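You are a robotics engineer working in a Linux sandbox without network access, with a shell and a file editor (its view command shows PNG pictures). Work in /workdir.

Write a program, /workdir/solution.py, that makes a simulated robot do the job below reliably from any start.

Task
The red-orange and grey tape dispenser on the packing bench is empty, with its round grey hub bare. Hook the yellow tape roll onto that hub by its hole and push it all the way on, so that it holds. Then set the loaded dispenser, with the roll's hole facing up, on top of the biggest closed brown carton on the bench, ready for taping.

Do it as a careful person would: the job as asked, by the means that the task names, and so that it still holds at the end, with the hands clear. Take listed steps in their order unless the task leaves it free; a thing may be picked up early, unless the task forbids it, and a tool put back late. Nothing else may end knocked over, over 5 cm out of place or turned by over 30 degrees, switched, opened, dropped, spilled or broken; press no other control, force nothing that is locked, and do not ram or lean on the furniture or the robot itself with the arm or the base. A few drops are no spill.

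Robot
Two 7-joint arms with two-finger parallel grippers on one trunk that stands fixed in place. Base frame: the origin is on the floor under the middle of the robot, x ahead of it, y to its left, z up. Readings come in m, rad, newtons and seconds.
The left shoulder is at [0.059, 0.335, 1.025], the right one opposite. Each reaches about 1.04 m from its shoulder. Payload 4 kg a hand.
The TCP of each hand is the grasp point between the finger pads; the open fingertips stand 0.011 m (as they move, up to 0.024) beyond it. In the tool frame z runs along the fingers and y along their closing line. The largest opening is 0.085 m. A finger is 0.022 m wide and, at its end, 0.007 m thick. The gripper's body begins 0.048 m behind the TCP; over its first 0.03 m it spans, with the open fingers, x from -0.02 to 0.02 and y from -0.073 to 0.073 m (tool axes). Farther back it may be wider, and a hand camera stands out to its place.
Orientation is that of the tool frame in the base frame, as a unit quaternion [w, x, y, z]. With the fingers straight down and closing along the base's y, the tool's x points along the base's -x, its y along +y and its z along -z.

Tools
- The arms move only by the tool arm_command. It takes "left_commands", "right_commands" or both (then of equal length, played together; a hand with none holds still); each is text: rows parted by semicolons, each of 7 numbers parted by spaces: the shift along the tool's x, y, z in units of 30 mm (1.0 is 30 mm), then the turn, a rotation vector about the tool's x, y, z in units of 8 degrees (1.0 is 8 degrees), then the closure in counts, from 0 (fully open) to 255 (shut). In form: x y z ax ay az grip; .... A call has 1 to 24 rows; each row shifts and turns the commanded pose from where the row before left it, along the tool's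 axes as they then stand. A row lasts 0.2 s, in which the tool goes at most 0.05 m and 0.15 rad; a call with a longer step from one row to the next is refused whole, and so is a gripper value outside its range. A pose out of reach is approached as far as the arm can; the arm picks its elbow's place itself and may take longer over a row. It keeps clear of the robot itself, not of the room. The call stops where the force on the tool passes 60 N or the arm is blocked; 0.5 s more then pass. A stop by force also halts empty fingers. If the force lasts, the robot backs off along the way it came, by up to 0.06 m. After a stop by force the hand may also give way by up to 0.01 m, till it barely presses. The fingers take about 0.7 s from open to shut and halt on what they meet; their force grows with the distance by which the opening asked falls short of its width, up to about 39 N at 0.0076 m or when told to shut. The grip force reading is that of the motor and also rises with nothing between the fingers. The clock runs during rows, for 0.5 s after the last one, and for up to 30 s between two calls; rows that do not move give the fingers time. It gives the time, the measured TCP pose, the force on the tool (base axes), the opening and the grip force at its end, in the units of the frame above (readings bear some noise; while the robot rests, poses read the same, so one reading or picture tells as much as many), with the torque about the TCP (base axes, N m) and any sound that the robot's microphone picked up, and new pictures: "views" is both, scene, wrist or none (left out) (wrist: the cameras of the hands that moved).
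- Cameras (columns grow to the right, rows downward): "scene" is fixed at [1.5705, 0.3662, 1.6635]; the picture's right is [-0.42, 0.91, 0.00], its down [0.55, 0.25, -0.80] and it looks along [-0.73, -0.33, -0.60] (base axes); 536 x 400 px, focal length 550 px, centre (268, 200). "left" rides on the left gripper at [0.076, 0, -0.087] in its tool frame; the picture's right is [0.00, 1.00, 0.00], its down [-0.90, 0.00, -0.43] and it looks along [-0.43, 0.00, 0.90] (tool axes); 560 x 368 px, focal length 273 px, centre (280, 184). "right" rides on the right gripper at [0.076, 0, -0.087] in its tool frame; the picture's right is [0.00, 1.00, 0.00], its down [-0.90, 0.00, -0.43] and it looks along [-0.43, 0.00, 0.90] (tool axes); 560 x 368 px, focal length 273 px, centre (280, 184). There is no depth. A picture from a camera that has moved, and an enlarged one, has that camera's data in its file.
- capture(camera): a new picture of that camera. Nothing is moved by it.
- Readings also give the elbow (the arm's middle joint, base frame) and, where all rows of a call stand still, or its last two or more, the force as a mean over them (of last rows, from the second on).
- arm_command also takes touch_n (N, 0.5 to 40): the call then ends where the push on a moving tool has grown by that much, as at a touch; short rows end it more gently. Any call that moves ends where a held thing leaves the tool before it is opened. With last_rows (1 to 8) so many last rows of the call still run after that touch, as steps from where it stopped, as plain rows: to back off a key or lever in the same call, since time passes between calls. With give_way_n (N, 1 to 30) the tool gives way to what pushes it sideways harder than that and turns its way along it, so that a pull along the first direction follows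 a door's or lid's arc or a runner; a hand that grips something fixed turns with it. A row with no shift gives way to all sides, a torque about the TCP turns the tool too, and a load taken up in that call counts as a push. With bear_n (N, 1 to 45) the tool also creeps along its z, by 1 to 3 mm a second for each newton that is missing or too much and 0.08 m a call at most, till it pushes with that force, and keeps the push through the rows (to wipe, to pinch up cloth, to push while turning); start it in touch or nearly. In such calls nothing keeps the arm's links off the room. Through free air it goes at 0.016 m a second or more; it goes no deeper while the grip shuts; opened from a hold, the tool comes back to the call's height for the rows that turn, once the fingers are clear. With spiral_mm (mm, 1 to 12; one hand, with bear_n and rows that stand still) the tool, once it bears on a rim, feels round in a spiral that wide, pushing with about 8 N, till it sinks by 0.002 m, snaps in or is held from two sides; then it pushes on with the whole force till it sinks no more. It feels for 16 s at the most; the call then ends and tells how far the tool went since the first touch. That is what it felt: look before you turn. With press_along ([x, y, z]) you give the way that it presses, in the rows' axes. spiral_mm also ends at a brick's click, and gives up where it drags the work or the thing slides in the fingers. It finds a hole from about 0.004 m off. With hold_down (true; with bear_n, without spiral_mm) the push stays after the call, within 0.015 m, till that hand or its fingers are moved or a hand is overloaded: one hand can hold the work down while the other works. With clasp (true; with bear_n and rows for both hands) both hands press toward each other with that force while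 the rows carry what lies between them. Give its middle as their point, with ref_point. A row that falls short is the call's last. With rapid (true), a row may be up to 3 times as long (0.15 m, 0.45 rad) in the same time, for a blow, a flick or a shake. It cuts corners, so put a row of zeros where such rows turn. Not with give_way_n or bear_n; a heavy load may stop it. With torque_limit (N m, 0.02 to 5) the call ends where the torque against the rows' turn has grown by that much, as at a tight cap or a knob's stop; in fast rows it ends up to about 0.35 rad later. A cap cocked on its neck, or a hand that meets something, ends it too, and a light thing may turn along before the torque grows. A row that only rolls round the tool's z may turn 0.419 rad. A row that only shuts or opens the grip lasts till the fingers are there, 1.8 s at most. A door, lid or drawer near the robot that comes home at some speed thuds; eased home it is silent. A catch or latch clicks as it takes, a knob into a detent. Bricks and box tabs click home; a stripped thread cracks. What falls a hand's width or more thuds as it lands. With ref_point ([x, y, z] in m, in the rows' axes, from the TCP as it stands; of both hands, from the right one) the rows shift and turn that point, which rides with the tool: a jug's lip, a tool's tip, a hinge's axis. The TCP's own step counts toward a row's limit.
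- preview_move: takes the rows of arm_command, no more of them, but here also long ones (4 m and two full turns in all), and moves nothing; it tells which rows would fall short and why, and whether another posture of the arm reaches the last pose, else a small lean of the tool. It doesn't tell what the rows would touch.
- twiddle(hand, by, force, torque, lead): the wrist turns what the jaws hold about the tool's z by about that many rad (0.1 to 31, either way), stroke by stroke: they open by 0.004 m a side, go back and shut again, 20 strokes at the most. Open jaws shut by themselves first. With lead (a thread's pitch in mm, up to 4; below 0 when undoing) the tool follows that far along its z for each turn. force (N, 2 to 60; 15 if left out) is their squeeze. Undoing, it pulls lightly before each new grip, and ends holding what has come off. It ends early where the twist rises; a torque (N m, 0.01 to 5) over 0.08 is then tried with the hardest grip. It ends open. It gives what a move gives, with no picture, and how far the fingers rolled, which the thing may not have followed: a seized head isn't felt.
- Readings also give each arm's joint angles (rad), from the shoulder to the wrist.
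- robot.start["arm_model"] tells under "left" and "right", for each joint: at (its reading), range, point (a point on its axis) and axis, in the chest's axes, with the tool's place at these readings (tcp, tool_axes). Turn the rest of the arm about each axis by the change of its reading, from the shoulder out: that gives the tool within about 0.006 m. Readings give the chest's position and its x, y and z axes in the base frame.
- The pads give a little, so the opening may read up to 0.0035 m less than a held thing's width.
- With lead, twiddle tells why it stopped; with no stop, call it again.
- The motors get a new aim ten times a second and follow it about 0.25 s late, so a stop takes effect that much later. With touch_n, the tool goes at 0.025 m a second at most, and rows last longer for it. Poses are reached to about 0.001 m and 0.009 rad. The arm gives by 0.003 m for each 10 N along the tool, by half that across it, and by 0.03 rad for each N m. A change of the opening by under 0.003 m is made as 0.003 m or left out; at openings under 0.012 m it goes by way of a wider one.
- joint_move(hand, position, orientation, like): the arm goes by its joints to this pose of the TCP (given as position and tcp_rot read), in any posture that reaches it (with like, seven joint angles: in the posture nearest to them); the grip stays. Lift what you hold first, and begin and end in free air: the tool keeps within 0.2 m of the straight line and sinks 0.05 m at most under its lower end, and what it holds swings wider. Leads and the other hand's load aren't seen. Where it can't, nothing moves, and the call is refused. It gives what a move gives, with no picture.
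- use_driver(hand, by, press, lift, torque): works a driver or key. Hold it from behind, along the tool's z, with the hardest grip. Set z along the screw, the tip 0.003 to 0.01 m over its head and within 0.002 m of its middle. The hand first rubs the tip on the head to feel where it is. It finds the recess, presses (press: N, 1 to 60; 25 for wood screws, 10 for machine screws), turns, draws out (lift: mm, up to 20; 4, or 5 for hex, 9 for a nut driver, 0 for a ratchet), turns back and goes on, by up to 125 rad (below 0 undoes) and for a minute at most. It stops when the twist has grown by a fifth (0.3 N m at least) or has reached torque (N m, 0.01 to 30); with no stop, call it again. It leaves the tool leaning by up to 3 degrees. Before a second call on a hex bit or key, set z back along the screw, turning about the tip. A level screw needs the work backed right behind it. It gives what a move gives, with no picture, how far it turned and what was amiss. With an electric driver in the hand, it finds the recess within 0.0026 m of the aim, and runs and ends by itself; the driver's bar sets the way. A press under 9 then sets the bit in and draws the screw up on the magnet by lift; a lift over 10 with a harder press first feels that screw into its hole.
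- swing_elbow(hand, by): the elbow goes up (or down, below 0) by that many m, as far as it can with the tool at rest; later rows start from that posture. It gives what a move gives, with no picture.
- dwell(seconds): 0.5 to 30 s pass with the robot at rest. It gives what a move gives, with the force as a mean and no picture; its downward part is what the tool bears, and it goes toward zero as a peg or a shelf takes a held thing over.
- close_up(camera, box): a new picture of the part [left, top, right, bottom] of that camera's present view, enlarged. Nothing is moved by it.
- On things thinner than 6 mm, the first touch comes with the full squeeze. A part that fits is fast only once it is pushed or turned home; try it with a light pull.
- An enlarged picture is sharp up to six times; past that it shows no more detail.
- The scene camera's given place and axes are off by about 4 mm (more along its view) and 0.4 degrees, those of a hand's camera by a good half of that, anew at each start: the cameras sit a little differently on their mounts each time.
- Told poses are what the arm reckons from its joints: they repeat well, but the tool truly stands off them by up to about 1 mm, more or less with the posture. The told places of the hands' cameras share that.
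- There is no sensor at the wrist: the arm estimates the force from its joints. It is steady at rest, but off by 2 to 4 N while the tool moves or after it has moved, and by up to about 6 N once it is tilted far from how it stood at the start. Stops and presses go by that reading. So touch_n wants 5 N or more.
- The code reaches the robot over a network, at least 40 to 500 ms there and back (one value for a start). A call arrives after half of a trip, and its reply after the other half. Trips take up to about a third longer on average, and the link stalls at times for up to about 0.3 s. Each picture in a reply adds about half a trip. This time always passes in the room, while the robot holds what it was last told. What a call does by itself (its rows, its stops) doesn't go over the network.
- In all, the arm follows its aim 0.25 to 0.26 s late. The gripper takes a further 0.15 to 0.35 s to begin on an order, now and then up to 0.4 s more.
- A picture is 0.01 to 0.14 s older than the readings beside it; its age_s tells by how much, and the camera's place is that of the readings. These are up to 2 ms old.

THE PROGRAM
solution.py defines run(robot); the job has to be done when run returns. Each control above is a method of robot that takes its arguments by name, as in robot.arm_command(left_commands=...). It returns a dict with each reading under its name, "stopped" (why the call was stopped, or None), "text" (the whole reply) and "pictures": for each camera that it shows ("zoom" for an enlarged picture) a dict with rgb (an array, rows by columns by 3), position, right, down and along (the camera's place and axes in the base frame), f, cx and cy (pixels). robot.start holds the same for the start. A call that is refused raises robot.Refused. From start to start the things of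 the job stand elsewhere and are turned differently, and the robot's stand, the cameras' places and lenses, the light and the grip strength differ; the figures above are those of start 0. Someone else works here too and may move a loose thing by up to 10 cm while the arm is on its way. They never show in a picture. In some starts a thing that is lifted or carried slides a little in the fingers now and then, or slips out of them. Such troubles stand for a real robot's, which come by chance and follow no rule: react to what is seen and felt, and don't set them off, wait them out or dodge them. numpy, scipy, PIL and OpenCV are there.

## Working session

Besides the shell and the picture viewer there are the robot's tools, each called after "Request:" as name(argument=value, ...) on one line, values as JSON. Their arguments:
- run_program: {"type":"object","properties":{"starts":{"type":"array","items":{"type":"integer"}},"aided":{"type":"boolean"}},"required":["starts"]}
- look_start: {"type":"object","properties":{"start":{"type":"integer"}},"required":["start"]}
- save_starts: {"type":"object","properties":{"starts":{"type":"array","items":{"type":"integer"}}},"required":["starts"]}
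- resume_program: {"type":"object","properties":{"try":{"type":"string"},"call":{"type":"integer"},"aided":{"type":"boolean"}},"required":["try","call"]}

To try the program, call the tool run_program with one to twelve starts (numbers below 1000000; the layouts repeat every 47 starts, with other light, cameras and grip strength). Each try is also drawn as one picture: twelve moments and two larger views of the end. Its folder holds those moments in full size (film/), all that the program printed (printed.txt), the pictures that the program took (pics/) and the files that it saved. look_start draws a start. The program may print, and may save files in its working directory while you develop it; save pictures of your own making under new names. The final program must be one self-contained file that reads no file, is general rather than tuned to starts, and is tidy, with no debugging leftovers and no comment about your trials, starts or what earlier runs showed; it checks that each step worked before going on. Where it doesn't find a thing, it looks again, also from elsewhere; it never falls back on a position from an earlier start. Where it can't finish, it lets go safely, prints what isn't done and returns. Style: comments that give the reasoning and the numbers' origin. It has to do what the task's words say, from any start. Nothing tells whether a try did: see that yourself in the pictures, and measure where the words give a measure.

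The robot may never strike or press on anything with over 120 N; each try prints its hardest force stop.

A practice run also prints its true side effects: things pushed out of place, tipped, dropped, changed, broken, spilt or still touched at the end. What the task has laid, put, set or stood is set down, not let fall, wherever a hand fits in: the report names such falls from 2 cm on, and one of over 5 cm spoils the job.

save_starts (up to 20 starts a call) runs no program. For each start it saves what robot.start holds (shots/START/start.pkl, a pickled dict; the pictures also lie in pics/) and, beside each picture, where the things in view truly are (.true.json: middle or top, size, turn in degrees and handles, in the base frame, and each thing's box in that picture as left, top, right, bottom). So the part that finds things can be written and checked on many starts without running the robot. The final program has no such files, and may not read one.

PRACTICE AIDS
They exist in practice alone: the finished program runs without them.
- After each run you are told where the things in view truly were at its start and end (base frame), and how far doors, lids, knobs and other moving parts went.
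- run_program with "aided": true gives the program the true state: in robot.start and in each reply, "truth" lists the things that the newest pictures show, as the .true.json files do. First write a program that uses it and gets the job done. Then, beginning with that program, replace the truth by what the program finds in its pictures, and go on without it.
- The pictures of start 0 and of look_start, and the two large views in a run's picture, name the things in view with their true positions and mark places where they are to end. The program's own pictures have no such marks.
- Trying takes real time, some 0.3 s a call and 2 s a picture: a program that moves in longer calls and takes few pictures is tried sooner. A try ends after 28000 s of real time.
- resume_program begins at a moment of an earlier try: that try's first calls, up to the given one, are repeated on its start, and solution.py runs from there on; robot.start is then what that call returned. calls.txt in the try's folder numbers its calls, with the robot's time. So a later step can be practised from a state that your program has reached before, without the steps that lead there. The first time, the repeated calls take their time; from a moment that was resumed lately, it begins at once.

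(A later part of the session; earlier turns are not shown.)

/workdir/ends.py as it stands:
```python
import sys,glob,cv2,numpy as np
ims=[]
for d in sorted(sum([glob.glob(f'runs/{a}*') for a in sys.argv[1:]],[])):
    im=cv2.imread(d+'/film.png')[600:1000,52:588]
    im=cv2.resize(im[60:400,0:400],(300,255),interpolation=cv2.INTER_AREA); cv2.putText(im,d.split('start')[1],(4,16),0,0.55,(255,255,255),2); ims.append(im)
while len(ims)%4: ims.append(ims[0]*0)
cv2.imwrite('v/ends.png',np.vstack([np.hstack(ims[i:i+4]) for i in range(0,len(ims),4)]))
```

Request:
run_program(starts=[1113,1082,1078,1072,1076,1109,1085,1107,1115,1110,1111,1075], aided=false)

```text
start 1113: the program ran to its end; ended at 144 s after 64 calls; force stops 0; side effects: none; picture: runs/048_start1113/film.png
truly, at the start (base frame, m): dispenser hub middle [0.897, 0.052, 0.743], turned to -0.0 degrees (shut 0.0, open 360.0); tape dispenser middle [0.901, 0.031, 0.749], turned -137.0 degrees; big carton middle [0.818, -0.226, 0.775], turned -168.0 degrees
truly, at the end (base frame, m): dispenser hub middle [0.827, -0.217, 0.873], turned to -2.8 degrees (shut 0.0, open 360.0); tape dispenser middle [0.821, -0.237, 0.879], turned -164.0 degrees; big carton middle [0.818, -0.226, 0.775], turned -168.0 degrees; wide tape roll middle [0.827, -0.217, 0.873], turned -125.0 degrees; packing carton front flap middle [0.92, 0.515, 0.87], turned to 6.0 degrees (shut -90.0, open 60.0)
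truly, parts that move: dispenser hub turns from 0 (shut) to 360 (open) degrees: -0 at the start, -2.8 to 1.9 on the way, -2.8 at the end; packing carton front flap turns from -90 (shut) to 60 (open) degrees: 6 at the start, 6 to 6 on the way, 6 at the end; packing carton right flap turns from -90 (shut) to 60 (open) degrees: 5 at the start, 5 to 5 on the way, 5 at the end; packing carton left flap turns from -90 (shut) to 60 (open) degrees: 7 at the start, 7 to 7 on the way, 7 at the end; packing carton back flap turns from -90 (shut) to 60 (open) degrees: 4 at the start, 4 to 4 on the way, 4 at the end; sheet end turns from -120 (shut) to 120 (open) degrees: 0 at the start, 0 to 0 on the way, 0 at the end
Done: the loaded dispenser stands on the big carton.

start 1082: the program ran to its end; ended at 152 s after 64 calls; force stops 0; side effects: none; picture: runs/048_start1082/film.png
truly, at the start (base frame, m): dispenser hub middle [0.922, -0.001, 0.743], turned to -0.0 degrees (shut 0.0, open 360.0); tape dispenser middle [0.929, 0.019, 0.749], turned 14.0 degrees; big carton middle [0.68, -0.18, 0.775], turned 8.0 degrees; wide tape roll middle [0.72, 0.28, 0.74], turned -90.0 degrees
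truly, at the end (base frame, m): dispenser hub middle [0.67, -0.192, 0.873], turned to 3.3 degrees (shut 0.0, open 360.0); tape dispenser middle [0.679, -0.172, 0.879], turned 7.0 degrees; big carton middle [0.68, -0.18, 0.775], turned 8.0 degrees; wide tape roll middle [0.67, -0.192, 0.873], turned -110.0 degrees; packing carton front flap middle [0.92, 0.465, 0.87], turned to 6.0 degrees (shut -90.0, open 60.0)
truly, parts that move: dispenser hub turns from 0 (shut) to 360 (open) degrees: -0 at the start, -3.3 to 3.5 on the way, 3.3 at the end; packing carton front flap turns from -90 (shut) to 60 (open) degrees: 6 at the start, 6 to 6 on the way, 6 at the end; packing carton right flap turns from -90 (shut) to 60 (open) degrees: 5 at the start, 5 to 5 on the way, 5 at the end; packing carton back flap turns from -90 (shut) to 60 (open) degrees: 4 at the start, 4 to 4 on the way, 4 at the end; packing carton left flap turns from -90 (shut) to 60 (open) degrees: 7 at the start, 7 to 7 on the way, 7 at the end; sheet end turns from -120 (shut) to 120 (open) degrees: 0 at the start, 0 to 0 on the way, 0 at the end
Done: the loaded dispenser stands on the big carton.

start 1078: the program ran to its end; ended at 191 s after 87 calls; force stops 0; side effects: none; picture: runs/048_start1078/film.png
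truly, at the start (base frame, m): dispenser hub middle [0.933, 0.125, 0.743], turned to -0.0 degrees (shut 0.0, open 360.0); tape dispenser middle [0.914, 0.134, 0.749], turned 97.0 degrees; big carton middle [0.806, -0.309, 0.775], turned -3.0 degrees; wide tape roll middle [0.72, 0.28, 0.74], turned -90.0 degrees
truly, at the end (base frame, m): dispenser hub middle [0.805, -0.324, 0.873], turned to 12.2 degrees (shut 0.0, open 360.0); tape dispenser middle [0.801, -0.303, 0.879], turned 44.0 degrees; big carton middle [0.806, -0.309, 0.775], turned -3.0 degrees; wide tape roll middle [0.805, -0.324, 0.873], turned -139.0 degrees; packing carton front flap middle [0.92, 0.465, 0.87], turned to 6.0 degrees (shut -90.0, open 60.0)
truly, parts that move: dispenser hub turns from 0 (shut) to 360 (open) degrees: -0 at the start, -1 to 12.2 on the way, 12.2 at the end; packing carton front flap turns from -90 (shut) to 60 (open) degrees: 6 at the start, 6 to 6 on the way, 6 at the end; packing carton right flap turns from -90 (shut) to 60 (open) degrees: 5 at the start, 5 to 5 on the way, 5 at the end; packing carton back flap turns from -90 (shut) to 60 (open) degrees: 4 at the start, 4 to 4 on the way, 4 at the end; packing carton left flap turns from -90 (shut) to 60 (open) degrees: 7 at the start, 7 to 7 on the way, 7 at the end; sheet end turns from -120 (shut) to 120 (open) degrees: 0 at the start, 0 to 0 on the way, 0 at the end; sheet end turns from -120 (shut) to 120 (open) degrees: 0 at the start, 0 to 0 on the way, 0 at the end; sheet end turns from -120 (shut) to 120 (open) degrees: -0 at the start, -0 to -0 on the way, -0 at the end
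Done: the loaded dispenser stands on the big carton.

start 1072: the program ran to its end; ended at 141 s after 66 calls; force stops 0; side effects: none; picture: runs/048_start1072/film.png
truly, at the start (base frame, m): dispenser hub middle [0.722, 0.041, 0.743], turned to -0.0 degrees (shut 0.0, open 360.0); tape dispenser middle [0.725, 0.02, 0.749], turned -140.0 degrees; big carton middle [0.999, -0.196, 0.775], turned -54.0 degrees
truly, at the end (base frame, m): dispenser hub middle [0.994, -0.186, 0.873], turned to -2.4 degrees (shut 0.0, open 360.0); tape dispenser middle [0.993, -0.207, 0.879], turned -152.0 degrees; big carton middle [0.999, -0.196, 0.775], turned -54.0 degrees
truly, parts that move: dispenser hub turns from 0 (shut) to 360 (open) degrees: -0 at the start, -2.5 to 5.5 on the way, -2.4 at the end; packing carton front flap turns from -90 (shut) to 60 (open) degrees: 6 at the start, 6 to 6 on the way, 6 at the end; packing carton right flap turns from -90 (shut) to 60 (open) degrees: 5 at the start, 5 to 5 on the way, 5 at the end; packing carton left flap turns from -90 (shut) to 60 (open) degrees: 7 at the start, 7 to 7 on the way, 7 at the end; packing carton back flap turns from -90 (shut) to 60 (open) degrees: 4 at the start, 4 to 4 on the way, 4 at the end; parcel scale tare button slides from 0 (shut) to 2 (open) mm: -0 at the start, -0 to -0 on the way, -0 at the end; sheet end turns from -120 (shut) to 120 (open) degrees: 0 at the start, 0 to 0 on the way, 0 at the end; sheet end turns from -120 (shut) to 120 (open) degrees: 0 at the start, 0 to 0 on the way, 0 at the end
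Done: the loaded dispenser stands on the big carton.

start 1076: the program ran to its end; ended at 155 s after 63 calls; force stops 0; side effects: none; picture: runs/048_start1076/film.png
truly, at the start (base frame, m): dispenser hub middle [0.859, 0.179, 0.743], turned to -0.0 degrees (shut 0.0, open 360.0); tape dispenser middle [0.872, 0.196, 0.749], turned -4.0 degrees; big carton middle [0.883, -0.171, 0.775], turned 50.0 degrees
truly, at the end (base frame, m): dispenser hub middle [0.871, -0.171, 0.873], turned to -1.5 degrees (shut 0.0, open 360.0); tape dispenser middle [0.889, -0.161, 0.879], turned -28.0 degrees; big carton middle [0.883, -0.171, 0.775], turned 50.0 degrees; wide tape roll middle [0.871, -0.171, 0.873], turned -125.0 degrees; packing carton front flap middle [0.92, 0.515, 0.87], turned to 6.0 degrees (shut -90.0, open 60.0)
truly, parts that move: dispenser hub turns from 0 (shut) to 360 (open) degrees: -0 at the start, -2 to 0.6 on the way, -1.5 at the end; packing carton front flap turns from -90 (shut) to 60 (open) degrees: 6 at the start, 6 to 6 on the way, 6 at the end; packing carton right flap turns from -90 (shut) to 60 (open) degrees: 5 at the start, 5 to 5 on the way, 5 at the end; packing carton back flap turns from -90 (shut) to 60 (open) degrees: 4 at the start, 4 to 4 on the way, 4 at the end; packing carton left flap turns from -90 (shut) to 60 (open) degrees: 7 at the start, 7 to 7 on the way, 7 at the end; sheet end turns from -120 (shut) to 120 (open) degrees: 0 at the start, 0 to 0 on the way, 0 at the end
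Done: the loaded dispenser stands on the big carton.

start 1109: the program ran to its end; ended at 200 s after 88 calls; force stops 0; side effects: none; picture: runs/048_start1109/film.png
truly, at the start (base frame, m): dispenser hub middle [0.889, 0.18, 0.743], turned to -0.0 degrees (shut 0.0, open 360.0); tape dispenser middle [0.909, 0.173, 0.749], turned -78.0 degrees; big carton middle [0.943, -0.153, 0.775], turned -10.0 degrees; wide tape roll middle [0.72, 0.28, 0.74], turned -90.0 degrees
truly, at the end (base frame, m): dispenser hub middle [0.937, -0.141, 0.873], turned to -7.3 degrees (shut 0.0, open 360.0); tape dispenser middle [0.955, -0.153, 0.879], turned -91.0 degrees; big carton middle [0.943, -0.153, 0.775], turned -10.0 degrees; packing carton front flap middle [0.92, 0.465, 0.87], turned to 6.0 degrees (shut -90.0, open 60.0)
truly, parts that move: dispenser hub turns from 0 (shut) to 360 (open) degrees: -0 at the start, -7.4 to 0.4 on the way, -7.3 at the end; packing carton front flap turns from -90 (shut) to 60 (open) degrees: 6 at the start, 6 to 6 on the way, 6 at the end; packing carton right flap turns from -90 (shut) to 60 (open) degrees: 5 at the start, 5 to 5 on the way, 5 at the end; packing carton back flap turns from -90 (shut) to 60 (open) degrees: 4 at the start, 4 to 4 on the way, 4 at the end; packing carton left flap turns from -90 (shut) to 60 (open) degrees: 7 at the start, 7 to 7 on the way, 7 at the end; sheet end turns from -120 (shut) to 120 (open) degrees: 0 at the start, 0 to 0 on the way, 0 at the end; sheet end turns from -120 (shut) to 120 (open) degrees: 0 at the start, 0 to 0 on the way, 0 at the end; sheet end turns from -120 (shut) to 120 (open) degrees: 0 at the start, 0 to 0 on the way, 0 at the end
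Done: the loaded dispenser stands on the big carton.

start 1085: the program ran to its end; ended at 144 s after 63 calls; force stops 0; side effects: none; picture: runs/048_start1085/film.png
truly, at the start (base frame, m): dispenser hub middle [0.924, 0.094, 0.743], turned to -0.0 degrees (shut 0.0, open 360.0); tape dispenser middle [0.94, 0.08, 0.749], turned -99.0 degrees; big carton middle [0.643, -0.197, 0.775], turned -89.0 degrees; wide tape roll middle [0.72, 0.28, 0.74], turned -90.0 degrees
truly, at the end (base frame, m): dispenser hub middle [0.648, -0.183, 0.873], turned to -7.3 degrees (shut 0.0, open 360.0); tape dispenser middle [0.656, -0.203, 0.879], turned -125.0 degrees; big carton middle [0.643, -0.197, 0.775], turned -89.0 degrees; wide tape roll middle [0.648, -0.183, 0.873], turned -122.0 degrees; packing carton front flap middle [0.92, 0.465, 0.87], turned to 6.0 degrees (shut -90.0, open 60.0)
truly, parts that move: dispenser hub turns from 0 (shut) to 360 (open) degrees: -0 at the start, -7.3 to 0.8 on the way, -7.3 at the end; packing carton front flap turns from -90 (shut) to 60 (open) degrees: 6 at the start, 6 to 6 on the way, 6 at the end; packing carton right flap turns from -90 (shut) to 60 (open) degrees: 5 at the start, 5 to 5 on the way, 5 at the end; packing carton left flap turns from -90 (shut) to 60 (open) degrees: 7 at the start, 7 to 7 on the way, 7 at the end; packing carton back flap turns from -90 (shut) to 60 (open) degrees: 4 at the start, 4 to 4 on the way, 4 at the end; parcel scale tare button slides from 0 (shut) to 2 (open) mm: -0 at the start, -0 to -0 on the way, -0 at the end; sheet end turns from -120 (shut) to 120 (open) degrees: 0 at the start, 0 to 0 on the way, 0 at the end
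Done: the loaded dispenser stands on the big carton.

start 1107: the program ran to its end; ended at 135 s after 64 calls; force stops 0; side effects: none; picture: runs/048_start1107/film.png
truly, at the start (base frame, m): dispenser hub middle [0.76, 0.112, 0.743], turned to -0.0 degrees (shut 0.0, open 360.0); tape dispenser middle [0.78, 0.118, 0.749], turned -40.0 degrees; big carton middle [0.997, -0.128, 0.775], turned -145.0 degrees
truly, at the end (base frame, m): dispenser hub middle [0.983, -0.12, 0.873], turned to 1.8 degrees (shut 0.0, open 360.0); tape dispenser middle [1.005, -0.122, 0.879], turned -61.0 degrees; big carton middle [0.997, -0.128, 0.775], turned -145.0 degrees
truly, parts that move: dispenser hub turns from 0 (shut) to 360 (open) degrees: -0 at the start, -1.5 to 2.4 on the way, 1.8 at the end; packing carton front flap turns from -90 (shut) to 60 (open) degrees: 6 at the start, 6 to 6 on the way, 6 at the end; packing carton right flap turns from -90 (shut) to 60 (open) degrees: 5 at the start, 5 to 5 on the way, 5 at the end; packing carton back flap turns from -90 (shut) to 60 (open) degrees: 4 at the start, 4 to 4 on the way, 4 at the end; packing carton left flap turns from -90 (shut) to 60 (open) degrees: 7 at the start, 7 to 7 on the way, 7 at the end; sheet end turns from -120 (shut) to 120 (open) degrees: 0 at the start, 0 to 0 on the way, 0 at the end; sheet end turns from -120 (shut) to 120 (open) degrees: 0 at the start, 0 to 0 on the way, 0 at the end; sheet end turns from -120 (shut) to 120 (open) degrees: 0 at the start, 0 to 0 on the way, 0 at the end
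Done: the loaded dispenser stands on the big carton.

start 1115: the program ran to its end; ended at 177 s after 70 calls; force stops 0; side effects: none; picture: runs/048_start1115/film.png
truly, at the start (base frame, m): dispenser hub middle [0.913, 0.035, 0.743], turned to -0.0 degrees (shut 0.0, open 360.0); tape dispenser middle [0.921, 0.055, 0.749], turned 10.0 degrees; big carton middle [0.978, -0.242, 0.775], turned 97.0 degrees; wide tape roll middle [0.77, 0.28, 0.74], turned -90.0 degrees
truly, at the end (base frame, m): dispenser hub middle [0.968, -0.249, 0.873], turned to 12.9 degrees (shut 0.0, open 360.0); tape dispenser middle [0.983, -0.234, 0.879], turned -13.0 degrees; big carton middle [0.978, -0.242, 0.775], turned 97.0 degrees
truly, parts that move: dispenser hub turns from 0 (shut) to 360 (open) degrees: -0 at the start, -1.4 to 12.9 on the way, 12.9 at the end; packing carton right flap turns from -90 (shut) to 60 (open) degrees: 5 at the start, 5 to 5 on the way, 5 at the end; packing carton front flap turns from -90 (shut) to 60 (open) degrees: 6 at the start, 6 to 6 on the way, 6 at the end; packing carton back flap turns from -90 (shut) to 60 (open) degrees: 4 at the start, 4 to 4 on the way, 4 at the end; packing carton left flap turns from -90 (shut) to 60 (open) degrees: 7 at the start, 7 to 7 on the way, 7 at the end; sheet end turns from -120 (shut) to 120 (open) degrees: 0 at the start, 0 to 0 on the way, 0 at the end; sheet end turns from -120 (shut) to 120 (open) degrees: 0 at the start, 0 to 0 on the way, 0 at the end; sheet end turns from -120 (shut) to 120 (open) degrees: 0 at the start, 0 to 0 on the way, 0 at the end
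Done: the loaded dispenser stands on the big carton.

start 1110: the program ran to its end; ended at 158 s after 71 calls; force stops 0; side effects: none; picture: runs/048_start1110/film.png
truly, at the start (base frame, m): dispenser hub middle [0.892, 0.042, 0.743], turned to -0.0 degrees (shut 0.0, open 360.0); tape dispenser middle [0.894, 0.063, 0.749], turned 28.0 degrees; big carton middle [0.838, -0.274, 0.775], turned 118.0 degrees
truly, at the end (base frame, m): dispenser hub middle [0.83, -0.287, 0.873], turned to 4.0 degrees (shut 0.0, open 360.0); tape dispenser middle [0.838, -0.267, 0.879], turned 10.0 degrees; big carton middle [0.838, -0.274, 0.775], turned 118.0 degrees; wide tape roll middle [0.83, -0.287, 0.873], turned -123.0 degrees; packing carton front flap middle [0.92, 0.415, 0.87], turned to 6.0 degrees (shut -90.0, open 60.0)
truly, parts that move: dispenser hub turns from 0 (shut) to 360 (open) degrees: -0 at the start, -1.9 to 4 on the way, 4 at the end; packing carton front flap turns from -90 (shut) to 60 (open) degrees: 6 at the start, 6 to 6 on the way, 6 at the end; packing carton right flap turns from -90 (shut) to 60 (open) degrees: 5 at the start, 5 to 5 on the way, 5 at the end; packing carton back flap turns from -90 (shut) to 60 (open) degrees: 4 at the start, 4 to 4 on the way, 4 at the end; packing carton left flap turns from -90 (shut) to 60 (open) degrees: 7 at the start, 7 to 7 on the way, 7 at the end; sheet end turns from -120 (shut) to 120 (open) degrees: 0 at the start, 0 to 0 on the way, 0 at the end
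Done: the loaded dispenser stands on the big carton.

start 1111: the program ran to its end; ended at 130 s after 63 calls; force stops 0; side effects: none; picture: runs/048_start1111/film.png
truly, at the start (base frame, m): dispenser hub middle [0.83, -0.119, 0.743], turned to -0.0 degrees (shut 0.0, open 360.0); tape dispenser middle [0.845, -0.104, 0.749], turned -13.0 degrees; big carton middle [0.715, -0.32, 0.775], turned -35.0 degrees; wide tape roll middle [0.67, 0.23, 0.74], turned -90.0 degrees
truly, at the end (base frame, m): dispenser hub middle [0.701, -0.323, 0.873], turned to 6.7 degrees (shut 0.0, open 360.0); tape dispenser middle [0.719, -0.312, 0.879], turned -25.0 degrees; big carton middle [0.715, -0.32, 0.775], turned -35.0 degrees; wide tape roll middle [0.701, -0.323, 0.873], turned -108.0 degrees; packing carton front flap middle [0.87, 0.415, 0.87], turned to 6.0 degrees (shut -90.0, open 60.0); packing carton right flap middle [0.93, 0.33, 0.866], turned to 5.0 degrees (shut -90.0, open 60.0); packing carton left flap middle [0.93, 0.5, 0.866], turned to 7.0 degrees (shut -90.0, open 60.0)
truly, parts that move: dispenser hub turns from 0 (shut) to 360 (open) degrees: -0 at the start, -1.9 to 6.7 on the way, 6.7 at the end; packing carton front flap turns from -90 (shut) to 60 (open) degrees: 6 at the start, 6 to 6 on the way, 6 at the end; packing carton right flap turns from -90 (shut) to 60 (open) degrees: 5 at the start, 5 to 5 on the way, 5 at the end; packing carton left flap turns from -90 (shut) to 60 (open) degrees: 7 at the start, 7 to 7 on the way, 7 at the end; packing carton back flap turns from -90 (shut) to 60 (open) degrees: 4 at the start, 4 to 4 on the way, 4 at the end; sheet end turns from -120 (shut) to 120 (open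) degrees: 0 at the start, 0 to 0 on the way, 0 at the end
Done: the loaded dispenser stands on the big carton.

start 1075: the program ran to its end; ended at 136 s after 65 calls; force stops 0; side effects: none; picture: runs/048_start1075/film.png
truly, at the start (base frame, m): dispenser hub middle [0.851, 0.009, 0.743], turned to -0.0 degrees (shut 0.0, open 360.0); tape dispenser middle [0.844, 0.029, 0.749], turned 52.0 degrees; big carton middle [0.856, -0.213, 0.775], turned 111.0 degrees; wide tape roll middle [0.67, 0.33, 0.74], turned -90.0 degrees
truly, at the end (base frame, m): dispenser hub middle [0.863, -0.229, 0.873], turned to 11.2 degrees (shut 0.0, open 360.0); tape dispenser middle [0.851, -0.212, 0.879], turned 68.0 degrees; big carton middle [0.856, -0.213, 0.775], turned 111.0 degrees; wide tape roll middle [0.863, -0.229, 0.873], turned -88.0 degrees; packing carton front flap middle [0.87, 0.515, 0.87], turned to 6.0 degrees (shut -90.0, open 60.0); packing carton right flap middle [0.93, 0.431, 0.866], turned to 5.0 degrees (shut -90.0, open 60.0)
truly, parts that move: dispenser hub turns from 0 (shut) to 360 (open) degrees: -0 at the start, -0.1 to 11.2 on the way, 11.2 at the end; packing carton front flap turns from -90 (shut) to 60 (open) degrees: 6 at the start, 6 to 6 on the way, 6 at the end; packing carton right flap turns from -90 (shut) to 60 (open) degrees: 5 at the start, 5 to 5 on the way, 5 at the end; packing carton back flap turns from -90 (shut) to 60 (open) degrees: 4 at the start, 4 to 4 on the way, 4 at the end; packing carton left flap turns from -90 (shut) to 60 (open) degrees: 7 at the start, 7 to 7 on the way, 7 at the end; sheet end turns from -120 (shut) to 120 (open) degrees: 0 at the start, 0 to 0 on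 the way, 0 at the end; sheet end turns from -120 (shut) to 120 (open) degrees: 0 at the start, 0 to 0 on the way, 0 at the end; sheet end turns from -120 (shut) to 120 (open) degrees: -0 at the start, -0 to -0 on the way, -0 at the end
Done: the loaded dispenser stands on the big carton.
```

```bash
cd /workdir && python3 ends.py 048 && cat runs/048_start*/printed.txt | sort | uniq -c
```

```text
     12 Done: the loaded dispenser stands on the big carton.
```

View /workdir/v/ends.png

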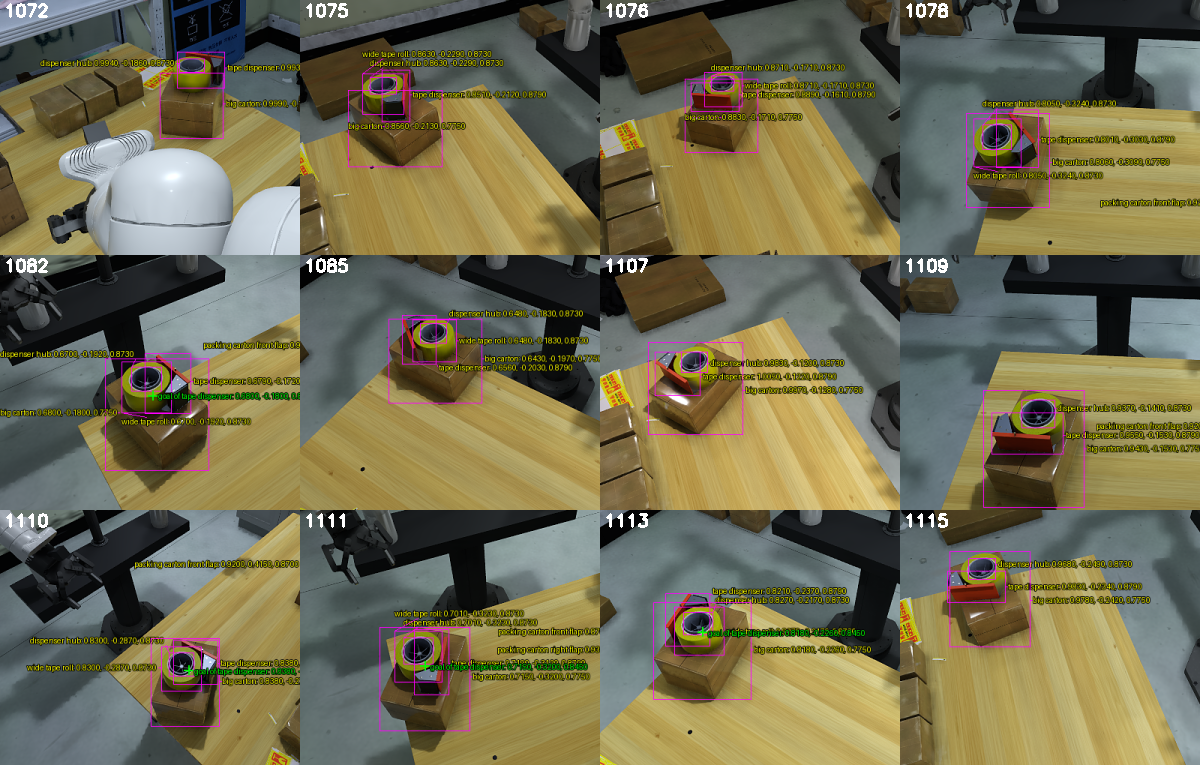

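Request:
run_program(starts=[48271,139507,250113,314159,402877,555001,618033,707106,771234,865432,912345,987654], aided=false)

```text
start 48271: the program ran to its end; ended at 160 s after 68 calls; force stops 0; side effects: none; picture: runs/049_start48271/film.png
truly, at the start (base frame, m): dispenser hub middle [0.643, 0.074, 0.743], turned to -0.0 degrees (shut 0.0, open 360.0); tape dispenser middle [0.648, 0.053, 0.749], turned -134.0 degrees; big carton middle [0.832, -0.19, 0.775], turned -116.0 degrees; wide tape roll middle [0.67, 0.28, 0.74], turned -90.0 degrees
truly, at the end (base frame, m): dispenser hub middle [0.839, -0.176, 0.873], turned to -17.7 degrees (shut 0.0, open 360.0); tape dispenser middle [0.838, -0.197, 0.879], turned -150.0 degrees; big carton middle [0.832, -0.19, 0.775], turned -116.0 degrees; packing carton front flap middle [0.87, 0.465, 0.87], turned to 6.0 degrees (shut -90.0, open 60.0); wide tape roll middle [0.839, -0.176, 0.873], turned -137.0 degrees; packing carton right flap middle [0.93, 0.38, 0.866], turned to 5.0 degrees (shut -90.0, open 60.0)
truly, parts that move: dispenser hub turns from 0 (shut) to 360 (open) degrees: -0 at the start, -17.7 to -0 on the way, -17.7 at the end; packing carton front flap turns from -90 (shut) to 60 (open) degrees: 6 at the start, 6 to 6 on the way, 6 at the end; packing carton right flap turns from -90 (shut) to 60 (open) degrees: 5 at the start, 5 to 5 on the way, 5 at the end; packing carton left flap turns from -90 (shut) to 60 (open) degrees: 7 at the start, 7 to 7 on the way, 7 at the end; packing carton back flap turns from -90 (shut) to 60 (open) degrees: 4 at the start, 4 to 4 on the way, 4 at the end; parcel scale tare button slides from 0 (shut) to 2 (open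) mm: -0 at the start, -0 to -0 on the way, -0 at the end; sheet end turns from -120 (shut) to 120 (open) degrees: 0 at the start, 0 to 0 on the way, 0 at the end
Done: the loaded dispenser stands on the big carton.

start 139507: the program ran to its end; ended at 155 s after 64 calls; force stops 0; side effects: none; picture: runs/049_start139507/film.png
truly, at the start (base frame, m): dispenser hub middle [0.84, 0.101, 0.743], turned to -0.0 degrees (shut 0.0, open 360.0); tape dispenser middle [0.82, 0.107, 0.749], turned 105.0 degrees; big carton middle [0.809, -0.133, 0.775], turned 28.0 degrees; wide tape roll middle [0.72, 0.33, 0.74], turned -90.0 degrees
truly, at the end (base frame, m): dispenser hub middle [0.822, -0.143, 0.873], turned to 1.7 degrees (shut 0.0, open 360.0); tape dispenser middle [0.801, -0.137, 0.879], turned 105.0 degrees; big carton middle [0.809, -0.133, 0.775], turned 28.0 degrees; wide tape roll middle [0.822, -0.143, 0.873], turned -103.0 degrees; packing carton front flap middle [0.92, 0.515, 0.87], turned to 6.0 degrees (shut -90.0, open 60.0)
truly, parts that move: dispenser hub turns from 0 (shut) to 360 (open) degrees: -0 at the start, -3.1 to 2.4 on the way, 1.7 at the end; packing carton front flap turns from -90 (shut) to 60 (open) degrees: 6 at the start, 6 to 6 on the way, 6 at the end; packing carton right flap turns from -90 (shut) to 60 (open) degrees: 5 at the start, 5 to 5 on the way, 5 at the end; packing carton left flap turns from -90 (shut) to 60 (open) degrees: 7 at the start, 7 to 7 on the way, 7 at the end; packing carton back flap turns from -90 (shut) to 60 (open) degrees: 4 at the start, 4 to 4 on the way, 4 at the end; sheet end turns from -120 (shut) to 120 (open) degrees: 0 at the start, 0 to 0 on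 the way, 0 at the end
Done: the loaded dispenser stands on the big carton.

start 250113: the program ran to its end; ended at 151 s after 64 calls; force stops 0; side effects: none; picture: runs/049_start250113/film.png
truly, at the start (base frame, m): dispenser hub middle [0.76, 0.112, 0.743], turned to -0.0 degrees (shut 0.0, open 360.0); tape dispenser middle [0.78, 0.118, 0.749], turned -40.0 degrees; big carton middle [0.997, -0.128, 0.775], turned -145.0 degrees
truly, at the end (base frame, m): dispenser hub middle [0.981, -0.12, 0.873], turned to -2.6 degrees (shut 0.0, open 360.0); tape dispenser middle [1.003, -0.12, 0.879], turned -59.0 degrees; big carton middle [0.997, -0.128, 0.775], turned -145.0 degrees
truly, parts that move: dispenser hub turns from 0 (shut) to 360 (open) degrees: -0 at the start, -2.6 to 1.2 on the way, -2.6 at the end; packing carton front flap turns from -90 (shut) to 60 (open) degrees: 6 at the start, 6 to 6 on the way, 6 at the end; packing carton right flap turns from -90 (shut) to 60 (open) degrees: 5 at the start, 5 to 5 on the way, 5 at the end; packing carton back flap turns from -90 (shut) to 60 (open) degrees: 4 at the start, 4 to 4 on the way, 4 at the end; packing carton left flap turns from -90 (shut) to 60 (open) degrees: 7 at the start, 7 to 7 on the way, 7 at the end; sheet end turns from -120 (shut) to 120 (open) degrees: 0 at the start, 0 to 0 on the way, 0 at the end; sheet end turns from -120 (shut) to 120 (open) degrees: 0 at the start, 0 to 0 on the way, 0 at the end; sheet end turns from -120 (shut) to 120 (open) degrees: 0 at the start, 0 to 0 on the way, 0 at the end
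Done: the loaded dispenser stands on the big carton.

start 314159: the program ran to its end; ended at 138 s after 63 calls; force stops 0; side effects: none; picture: runs/049_start314159/film.png
truly, at the start (base frame, m): dispenser hub middle [0.84, 0.101, 0.743], turned to -0.0 degrees (shut 0.0, open 360.0); tape dispenser middle [0.82, 0.107, 0.749], turned 105.0 degrees; big carton middle [0.809, -0.133, 0.775], turned 28.0 degrees; wide tape roll middle [0.72, 0.33, 0.74], turned -90.0 degrees
truly, at the end (base frame, m): dispenser hub middle [0.823, -0.143, 0.873], turned to 0.4 degrees (shut 0.0, open 360.0); tape dispenser middle [0.803, -0.135, 0.879], turned 100.0 degrees; big carton middle [0.809, -0.133, 0.775], turned 28.0 degrees; wide tape roll middle [0.823, -0.143, 0.873], turned -107.0 degrees; packing carton front flap middle [0.92, 0.515, 0.87], turned to 6.0 degrees (shut -90.0, open 60.0)
truly, parts that move: dispenser hub turns from 0 (shut) to 360 (open) degrees: -0 at the start, -2.3 to 1.6 on the way, 0.4 at the end; packing carton front flap turns from -90 (shut) to 60 (open) degrees: 6 at the start, 6 to 6 on the way, 6 at the end; packing carton right flap turns from -90 (shut) to 60 (open) degrees: 5 at the start, 5 to 5 on the way, 5 at the end; packing carton left flap turns from -90 (shut) to 60 (open) degrees: 7 at the start, 7 to 7 on the way, 7 at the end; packing carton back flap turns from -90 (shut) to 60 (open) degrees: 4 at the start, 4 to 4 on the way, 4 at the end; sheet end turns from -120 (shut) to 120 (open) degrees: 0 at the start, 0 to 0 on the way, 0 at the end
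Done: the loaded dispenser stands on the big carton.

start 402877: the program ran to its end; ended at 136 s after 65 calls; force stops 0; side effects: none; picture: runs/049_start402877/film.png
truly, at the start (base frame, m): dispenser hub middle [0.606, -0.09, 0.743], turned to -0.0 degrees (shut 0.0, open 360.0); tape dispenser middle [0.603, -0.069, 0.749], turned 40.0 degrees; big carton middle [0.802, -0.331, 0.775], turned 171.0 degrees
truly, at the end (base frame, m): dispenser hub middle [0.793, -0.343, 0.873], turned to 6.8 degrees (shut 0.0, open 360.0); tape dispenser middle [0.799, -0.322, 0.879], turned 16.0 degrees; big carton middle [0.802, -0.331, 0.775], turned 171.0 degrees; wide tape roll middle [0.793, -0.343, 0.873], turned -138.0 degrees; packing carton front flap middle [0.87, 0.415, 0.87], turned to 6.0 degrees (shut -90.0, open 60.0); packing carton right flap middle [0.93, 0.33, 0.866], turned to 5.0 degrees (shut -90.0, open 60.0); packing carton left flap middle [0.93, 0.5, 0.866], turned to 7.0 degrees (shut -90.0, open 60.0)
truly, parts that move: dispenser hub turns from 0 (shut) to 360 (open) degrees: -0 at the start, -0.3 to 7 on the way, 6.8 at the end; packing carton front flap turns from -90 (shut) to 60 (open) degrees: 6 at the start, 6 to 6 on the way, 6 at the end; packing carton right flap turns from -90 (shut) to 60 (open) degrees: 5 at the start, 5 to 5 on the way, 5 at the end; packing carton left flap turns from -90 (shut) to 60 (open) degrees: 7 at the start, 7 to 7 on the way, 7 at the end; packing carton back flap turns from -90 (shut) to 60 (open) degrees: 4 at the start, 4 to 4 on the way, 4 at the end
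Done: the loaded dispenser stands on the big carton.

start 555001: the program ran to its end; ended at 151 s after 64 calls; force stops 0; side effects: none; picture: runs/049_start555001/film.png
truly, at the start (base frame, m): dispenser hub middle [0.694, 0.11, 0.743], turned to -0.0 degrees (shut 0.0, open 360.0); tape dispenser middle [0.713, 0.099, 0.749], turned -87.0 degrees; big carton middle [0.69, -0.186, 0.775], turned -27.0 degrees; wide tape roll middle [0.72, 0.33, 0.74], turned -90.0 degrees
truly, at the end (base frame, m): dispenser hub middle [0.684, -0.171, 0.873], turned to -7.1 degrees (shut 0.0, open 360.0); tape dispenser middle [0.699, -0.186, 0.879], turned -101.0 degrees; big carton middle [0.69, -0.186, 0.775], turned -27.0 degrees; wide tape roll middle [0.684, -0.171, 0.873], turned -138.0 degrees; packing carton front flap middle [0.92, 0.515, 0.87], turned to 6.0 degrees (shut -90.0, open 60.0)
truly, parts that move: dispenser hub turns from 0 (shut) to 360 (open) degrees: -0 at the start, -7.1 to 0.1 on the way, -7.1 at the end; packing carton front flap turns from -90 (shut) to 60 (open) degrees: 6 at the start, 6 to 6 on the way, 6 at the end; packing carton right flap turns from -90 (shut) to 60 (open) degrees: 5 at the start, 5 to 5 on the way, 5 at the end; packing carton back flap turns from -90 (shut) to 60 (open) degrees: 4 at the start, 4 to 4 on the way, 4 at the end; packing carton left flap turns from -90 (shut) to 60 (open) degrees: 7 at the start, 7 to 7 on the way, 7 at the end
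Done: the loaded dispenser stands on the big carton.

start 618033: the program ran to its end; ended at 134 s after 62 calls; force stops 0; side effects: none; picture: runs/049_start618033/film.png
truly, at the start (base frame, m): dispenser hub middle [0.83, -0.119, 0.743], turned to -0.0 degrees (shut 0.0, open 360.0); tape dispenser middle [0.845, -0.104, 0.749], turned -13.0 degrees; big carton middle [0.715, -0.32, 0.775], turned -35.0 degrees; wide tape roll middle [0.67, 0.23, 0.74], turned -90.0 degrees
truly, at the end (base frame, m): dispenser hub middle [0.7, -0.325, 0.873], turned to -4.6 degrees (shut 0.0, open 360.0); tape dispenser middle [0.718, -0.314, 0.879], turned -25.0 degrees; big carton middle [0.715, -0.32, 0.775], turned -35.0 degrees; wide tape roll middle [0.7, -0.325, 0.873], turned -126.0 degrees; packing carton front flap middle [0.87, 0.415, 0.87], turned to 6.0 degrees (shut -90.0, open 60.0); packing carton right flap middle [0.93, 0.33, 0.866], turned to 5.0 degrees (shut -90.0, open 60.0); packing carton left flap middle [0.93, 0.5, 0.866], turned to 7.0 degrees (shut -90.0, open 60.0)
truly, parts that move: dispenser hub turns from 0 (shut) to 360 (open) degrees: -0 at the start, -5.6 to -0 on the way, -4.6 at the end; packing carton front flap turns from -90 (shut) to 60 (open) degrees: 6 at the start, 6 to 6 on the way, 6 at the end; packing carton right flap turns from -90 (shut) to 60 (open) degrees: 5 at the start, 5 to 5 on the way, 5 at the end; packing carton left flap turns from -90 (shut) to 60 (open) degrees: 7 at the start, 7 to 7 on the way, 7 at the end; packing carton back flap turns from -90 (shut) to 60 (open) degrees: 4 at the start, 4 to 4 on the way, 4 at the end; sheet end turns from -120 (shut) to 120 (open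) degrees: 0 at the start, 0 to 0 on the way, 0 at the end; sheet end turns from -120 (shut) to 120 (open) degrees: -0 at the start, -0 to -0 on the way, -0 at the end; sheet end turns from -120 (shut) to 120 (open) degrees: 0 at the start, 0 to 0 on the way, 0 at the end
Done: the loaded dispenser stands on the big carton.

start 707106: the program ran to its end; ended at 150 s after 66 calls; force stops 0; side effects: none; picture: runs/049_start707106/film.png
truly, at the start (base frame, m): dispenser hub middle [0.722, 0.041, 0.743], turned to -0.0 degrees (shut 0.0, open 360.0); tape dispenser middle [0.725, 0.02, 0.749], turned -140.0 degrees; big carton middle [0.999, -0.196, 0.775], turned -54.0 degrees
truly, at the end (base frame, m): dispenser hub middle [0.996, -0.186, 0.873], turned to -16.6 degrees (shut 0.0, open 360.0); tape dispenser middle [0.996, -0.207, 0.879], turned -147.0 degrees; big carton middle [0.999, -0.196, 0.775], turned -54.0 degrees
truly, parts that move: dispenser hub turns from 0 (shut) to 360 (open) degrees: -0 at the start, -16.6 to 0.8 on the way, -16.6 at the end; packing carton front flap turns from -90 (shut) to 60 (open) degrees: 6 at the start, 6 to 6 on the way, 6 at the end; packing carton right flap turns from -90 (shut) to 60 (open) degrees: 5 at the start, 5 to 5 on the way, 5 at the end; packing carton left flap turns from -90 (shut) to 60 (open) degrees: 7 at the start, 7 to 7 on the way, 7 at the end; packing carton back flap turns from -90 (shut) to 60 (open) degrees: 4 at the start, 4 to 4 on the way, 4 at the end; parcel scale tare button slides from 0 (shut) to 2 (open) mm: -0 at the start, -0 to -0 on the way, -0 at the end; sheet end turns from -120 (shut) to 120 (open) degrees: 0 at the start, 0 to 0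 on the way, 0 at the end; sheet end turns from -120 (shut) to 120 (open) degrees: 0 at the start, 0 to 0 on the way, 0 at the end
Done: the loaded dispenser stands on the big carton.

start 771234: the program ran to its end; ended at 141 s after 65 calls; force stops 0; side effects: none; picture: runs/049_start771234/film.png
truly, at the start (base frame, m): dispenser hub middle [0.84, 0.101, 0.743], turned to -0.0 degrees (shut 0.0, open 360.0); tape dispenser middle [0.82, 0.107, 0.749], turned 105.0 degrees; big carton middle [0.809, -0.133, 0.775], turned 28.0 degrees
truly, at the end (base frame, m): dispenser hub middle [0.823, -0.14, 0.873], turned to 3.8 degrees (shut 0.0, open 360.0); tape dispenser middle [0.802, -0.134, 0.879], turned 104.0 degrees; big carton middle [0.809, -0.133, 0.775], turned 28.0 degrees; wide tape roll middle [0.823, -0.14, 0.873], turned -99.0 degrees; packing carton front flap middle [0.92, 0.515, 0.87], turned to 6.0 degrees (shut -90.0, open 60.0)
truly, parts that move: dispenser hub turns from 0 (shut) to 360 (open) degrees: -0 at the start, -1.7 to 4.6 on the way, 3.8 at the end; packing carton front flap turns from -90 (shut) to 60 (open) degrees: 6 at the start, 6 to 6 on the way, 6 at the end; packing carton right flap turns from -90 (shut) to 60 (open) degrees: 5 at the start, 5 to 5 on the way, 5 at the end; packing carton left flap turns from -90 (shut) to 60 (open) degrees: 7 at the start, 7 to 7 on the way, 7 at the end; packing carton back flap turns from -90 (shut) to 60 (open) degrees: 4 at the start, 4 to 4 on the way, 4 at the end; sheet end turns from -120 (shut) to 120 (open) degrees: 0 at the start, 0 to 0 on the way, 0 at the end
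Done: the loaded dispenser stands on the big carton.

start 865432: the program ran to its end; ended at 154 s after 68 calls; force stops 0; side effects: none; picture: runs/049_start865432/film.png
truly, at the start (base frame, m): dispenser hub middle [0.616, 0.083, 0.743], turned to -0.0 degrees (shut 0.0, open 360.0); tape dispenser middle [0.597, 0.073, 0.749], turned 149.0 degrees; big carton middle [0.895, -0.265, 0.775], turned 35.0 degrees
truly, at the end (base frame, m): dispenser hub middle [0.912, -0.266, 0.873], turned to 7.3 degrees (shut 0.0, open 360.0); tape dispenser middle [0.891, -0.269, 0.879], turned 129.0 degrees; big carton middle [0.895, -0.265, 0.775], turned 35.0 degrees; packing carton front flap middle [0.87, 0.465, 0.87], turned to 6.0 degrees (shut -90.0, open 60.0); wide tape roll middle [0.912, -0.266, 0.873], turned -125.0 degrees; packing carton right flap middle [0.93, 0.38, 0.866], turned to 5.0 degrees (shut -90.0, open 60.0)
truly, parts that move: dispenser hub turns from 0 (shut) to 360 (open) degrees: -0 at the start, -0.5 to 7.8 on the way, 7.3 at the end; packing carton front flap turns from -90 (shut) to 60 (open) degrees: 6 at the start, 6 to 6 on the way, 6 at the end; packing carton right flap turns from -90 (shut) to 60 (open) degrees: 5 at the start, 5 to 5 on the way, 5 at the end; packing carton left flap turns from -90 (shut) to 60 (open) degrees: 7 at the start, 7 to 7 on the way, 7 at the end; packing carton back flap turns from -90 (shut) to 60 (open) degrees: 4 at the start, 4 to 4 on the way, 4 at the end; parcel scale tare button slides from 0 (shut) to 2 (open) mm: -0 at the start, -0 to -0 on the way, -0 at the end; sheet end turns from -120 (shut) to 120 (open) degrees: 0 at the start, 0 to 0 on the way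, 0 at the end; sheet end turns from -120 (shut) to 120 (open) degrees: 0 at the start, 0 to 0 on the way, 0 at the end
Done: the loaded dispenser stands on the big carton.

start 912345: the program ran to its end; ended at 198 s after 84 calls; force stops 0; side effects: none; picture: runs/049_start912345/film.png
truly, at the start (base frame, m): dispenser hub middle [0.889, 0.18, 0.743], turned to -0.0 degrees (shut 0.0, open 360.0); tape dispenser middle [0.909, 0.172, 0.749], turned -78.0 degrees; big carton middle [0.943, -0.153, 0.775], turned -10.0 degrees
truly, at the end (base frame, m): dispenser hub middle [0.939, -0.141, 0.873], turned to -3.9 degrees (shut 0.0, open 360.0); tape dispenser middle [0.954, -0.156, 0.879], turned -103.0 degrees; big carton middle [0.943, -0.153, 0.775], turned -10.0 degrees; packing carton front flap middle [0.92, 0.465, 0.87], turned to 6.0 degrees (shut -90.0, open 60.0)
truly, parts that move: dispenser hub turns from 0 (shut) to 360 (open) degrees: -0 at the start, -6.6 to 1.6 on the way, -3.9 at the end; packing carton front flap turns from -90 (shut) to 60 (open) degrees: 6 at the start, 6 to 6 on the way, 6 at the end; packing carton right flap turns from -90 (shut) to 60 (open) degrees: 5 at the start, 5 to 5 on the way, 5 at the end; packing carton back flap turns from -90 (shut) to 60 (open) degrees: 4 at the start, 4 to 4 on the way, 4 at the end; packing carton left flap turns from -90 (shut) to 60 (open) degrees: 7 at the start, 7 to 7 on the way, 7 at the end; sheet end turns from -120 (shut) to 120 (open) degrees: 0 at the start, 0 to 0 on the way, 0 at the end; sheet end turns from -120 (shut) to 120 (open) degrees: 0 at the start, 0 to 0 on the way, 0 at the end; sheet end turns from -120 (shut) to 120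 (open) degrees: 0 at the start, 0 to 0 on the way, 0 at the end
Done: the loaded dispenser stands on the big carton.

start 987654: the program ran to its end; ended at 138 s after 64 calls; force stops 0; side effects: none; picture: runs/049_start987654/film.png
truly, at the start (base frame, m): dispenser hub middle [0.797, -0.054, 0.743], turned to -0.0 degrees (shut 0.0, open 360.0); tape dispenser middle [0.817, -0.047, 0.749], turned -38.0 degrees; big carton middle [0.686, -0.257, 0.775], turned -14.0 degrees
truly, at the end (base frame, m): dispenser hub middle [0.678, -0.249, 0.873], turned to 1.4 degrees (shut 0.0, open 360.0); tape dispenser middle [0.698, -0.256, 0.879], turned -75.0 degrees; big carton middle [0.686, -0.257, 0.775], turned -14.0 degrees; wide tape roll middle [0.678, -0.249, 0.873], turned -151.0 degrees; packing carton front flap middle [0.92, 0.465, 0.87], turned to 6.0 degrees (shut -90.0, open 60.0)
truly, parts that move: dispenser hub turns from 0 (shut) to 360 (open) degrees: -0 at the start, -0.8 to 2.8 on the way, 1.4 at the end; packing carton front flap turns from -90 (shut) to 60 (open) degrees: 6 at the start, 6 to 6 on the way, 6 at the end; packing carton right flap turns from -90 (shut) to 60 (open) degrees: 5 at the start, 5 to 5 on the way, 5 at the end; packing carton back flap turns from -90 (shut) to 60 (open) degrees: 4 at the start, 4 to 4 on the way, 4 at the end; packing carton left flap turns from -90 (shut) to 60 (open) degrees: 7 at the start, 7 to 7 on the way, 7 at the end
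Done: the loaded dispenser stands on the big carton.
```

```bash
cd /workdir && python3 ends.py 049 && cat runs/049_start*/printed.txt | sort | uniq -c; cmp solution.py runs/049_start987654/solution.py && cmp solution.py final_v3.py && echo "same file as tried"; grep -nE "truth|open\(|pickle|_DROP|_SHIFT|^import|^from|print\(" solution.py
```

```text
     12 Done: the loaded dispenser stands on the big carton.
same file as tried
11:import collections
13:import cv2
14:import numpy as np
15:from scipy.spatial.transform import Rotation
1199:            print("No snap was heard, but the roll lies at its seat and goes no farther.")
1285:                print("Setback:", setback)
1304:        print("Not done:", "; ".join(job.steps[step] for step in job.left_to_do()))
1306:        print("Not confirmed: the loaded dispenser was set down, but isn't seen on the big carton.")
1308:        print("Done: the loaded dispenser stands on the big carton.")
```

View /workdir/v/ends.png

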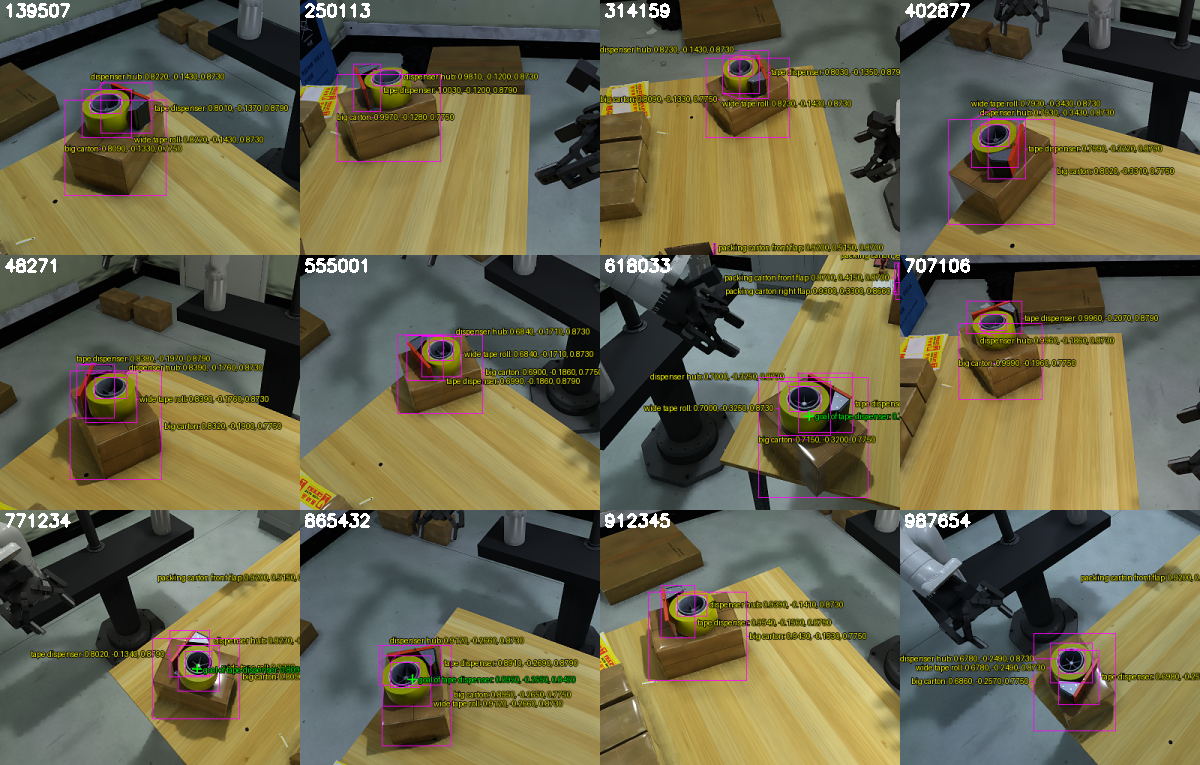

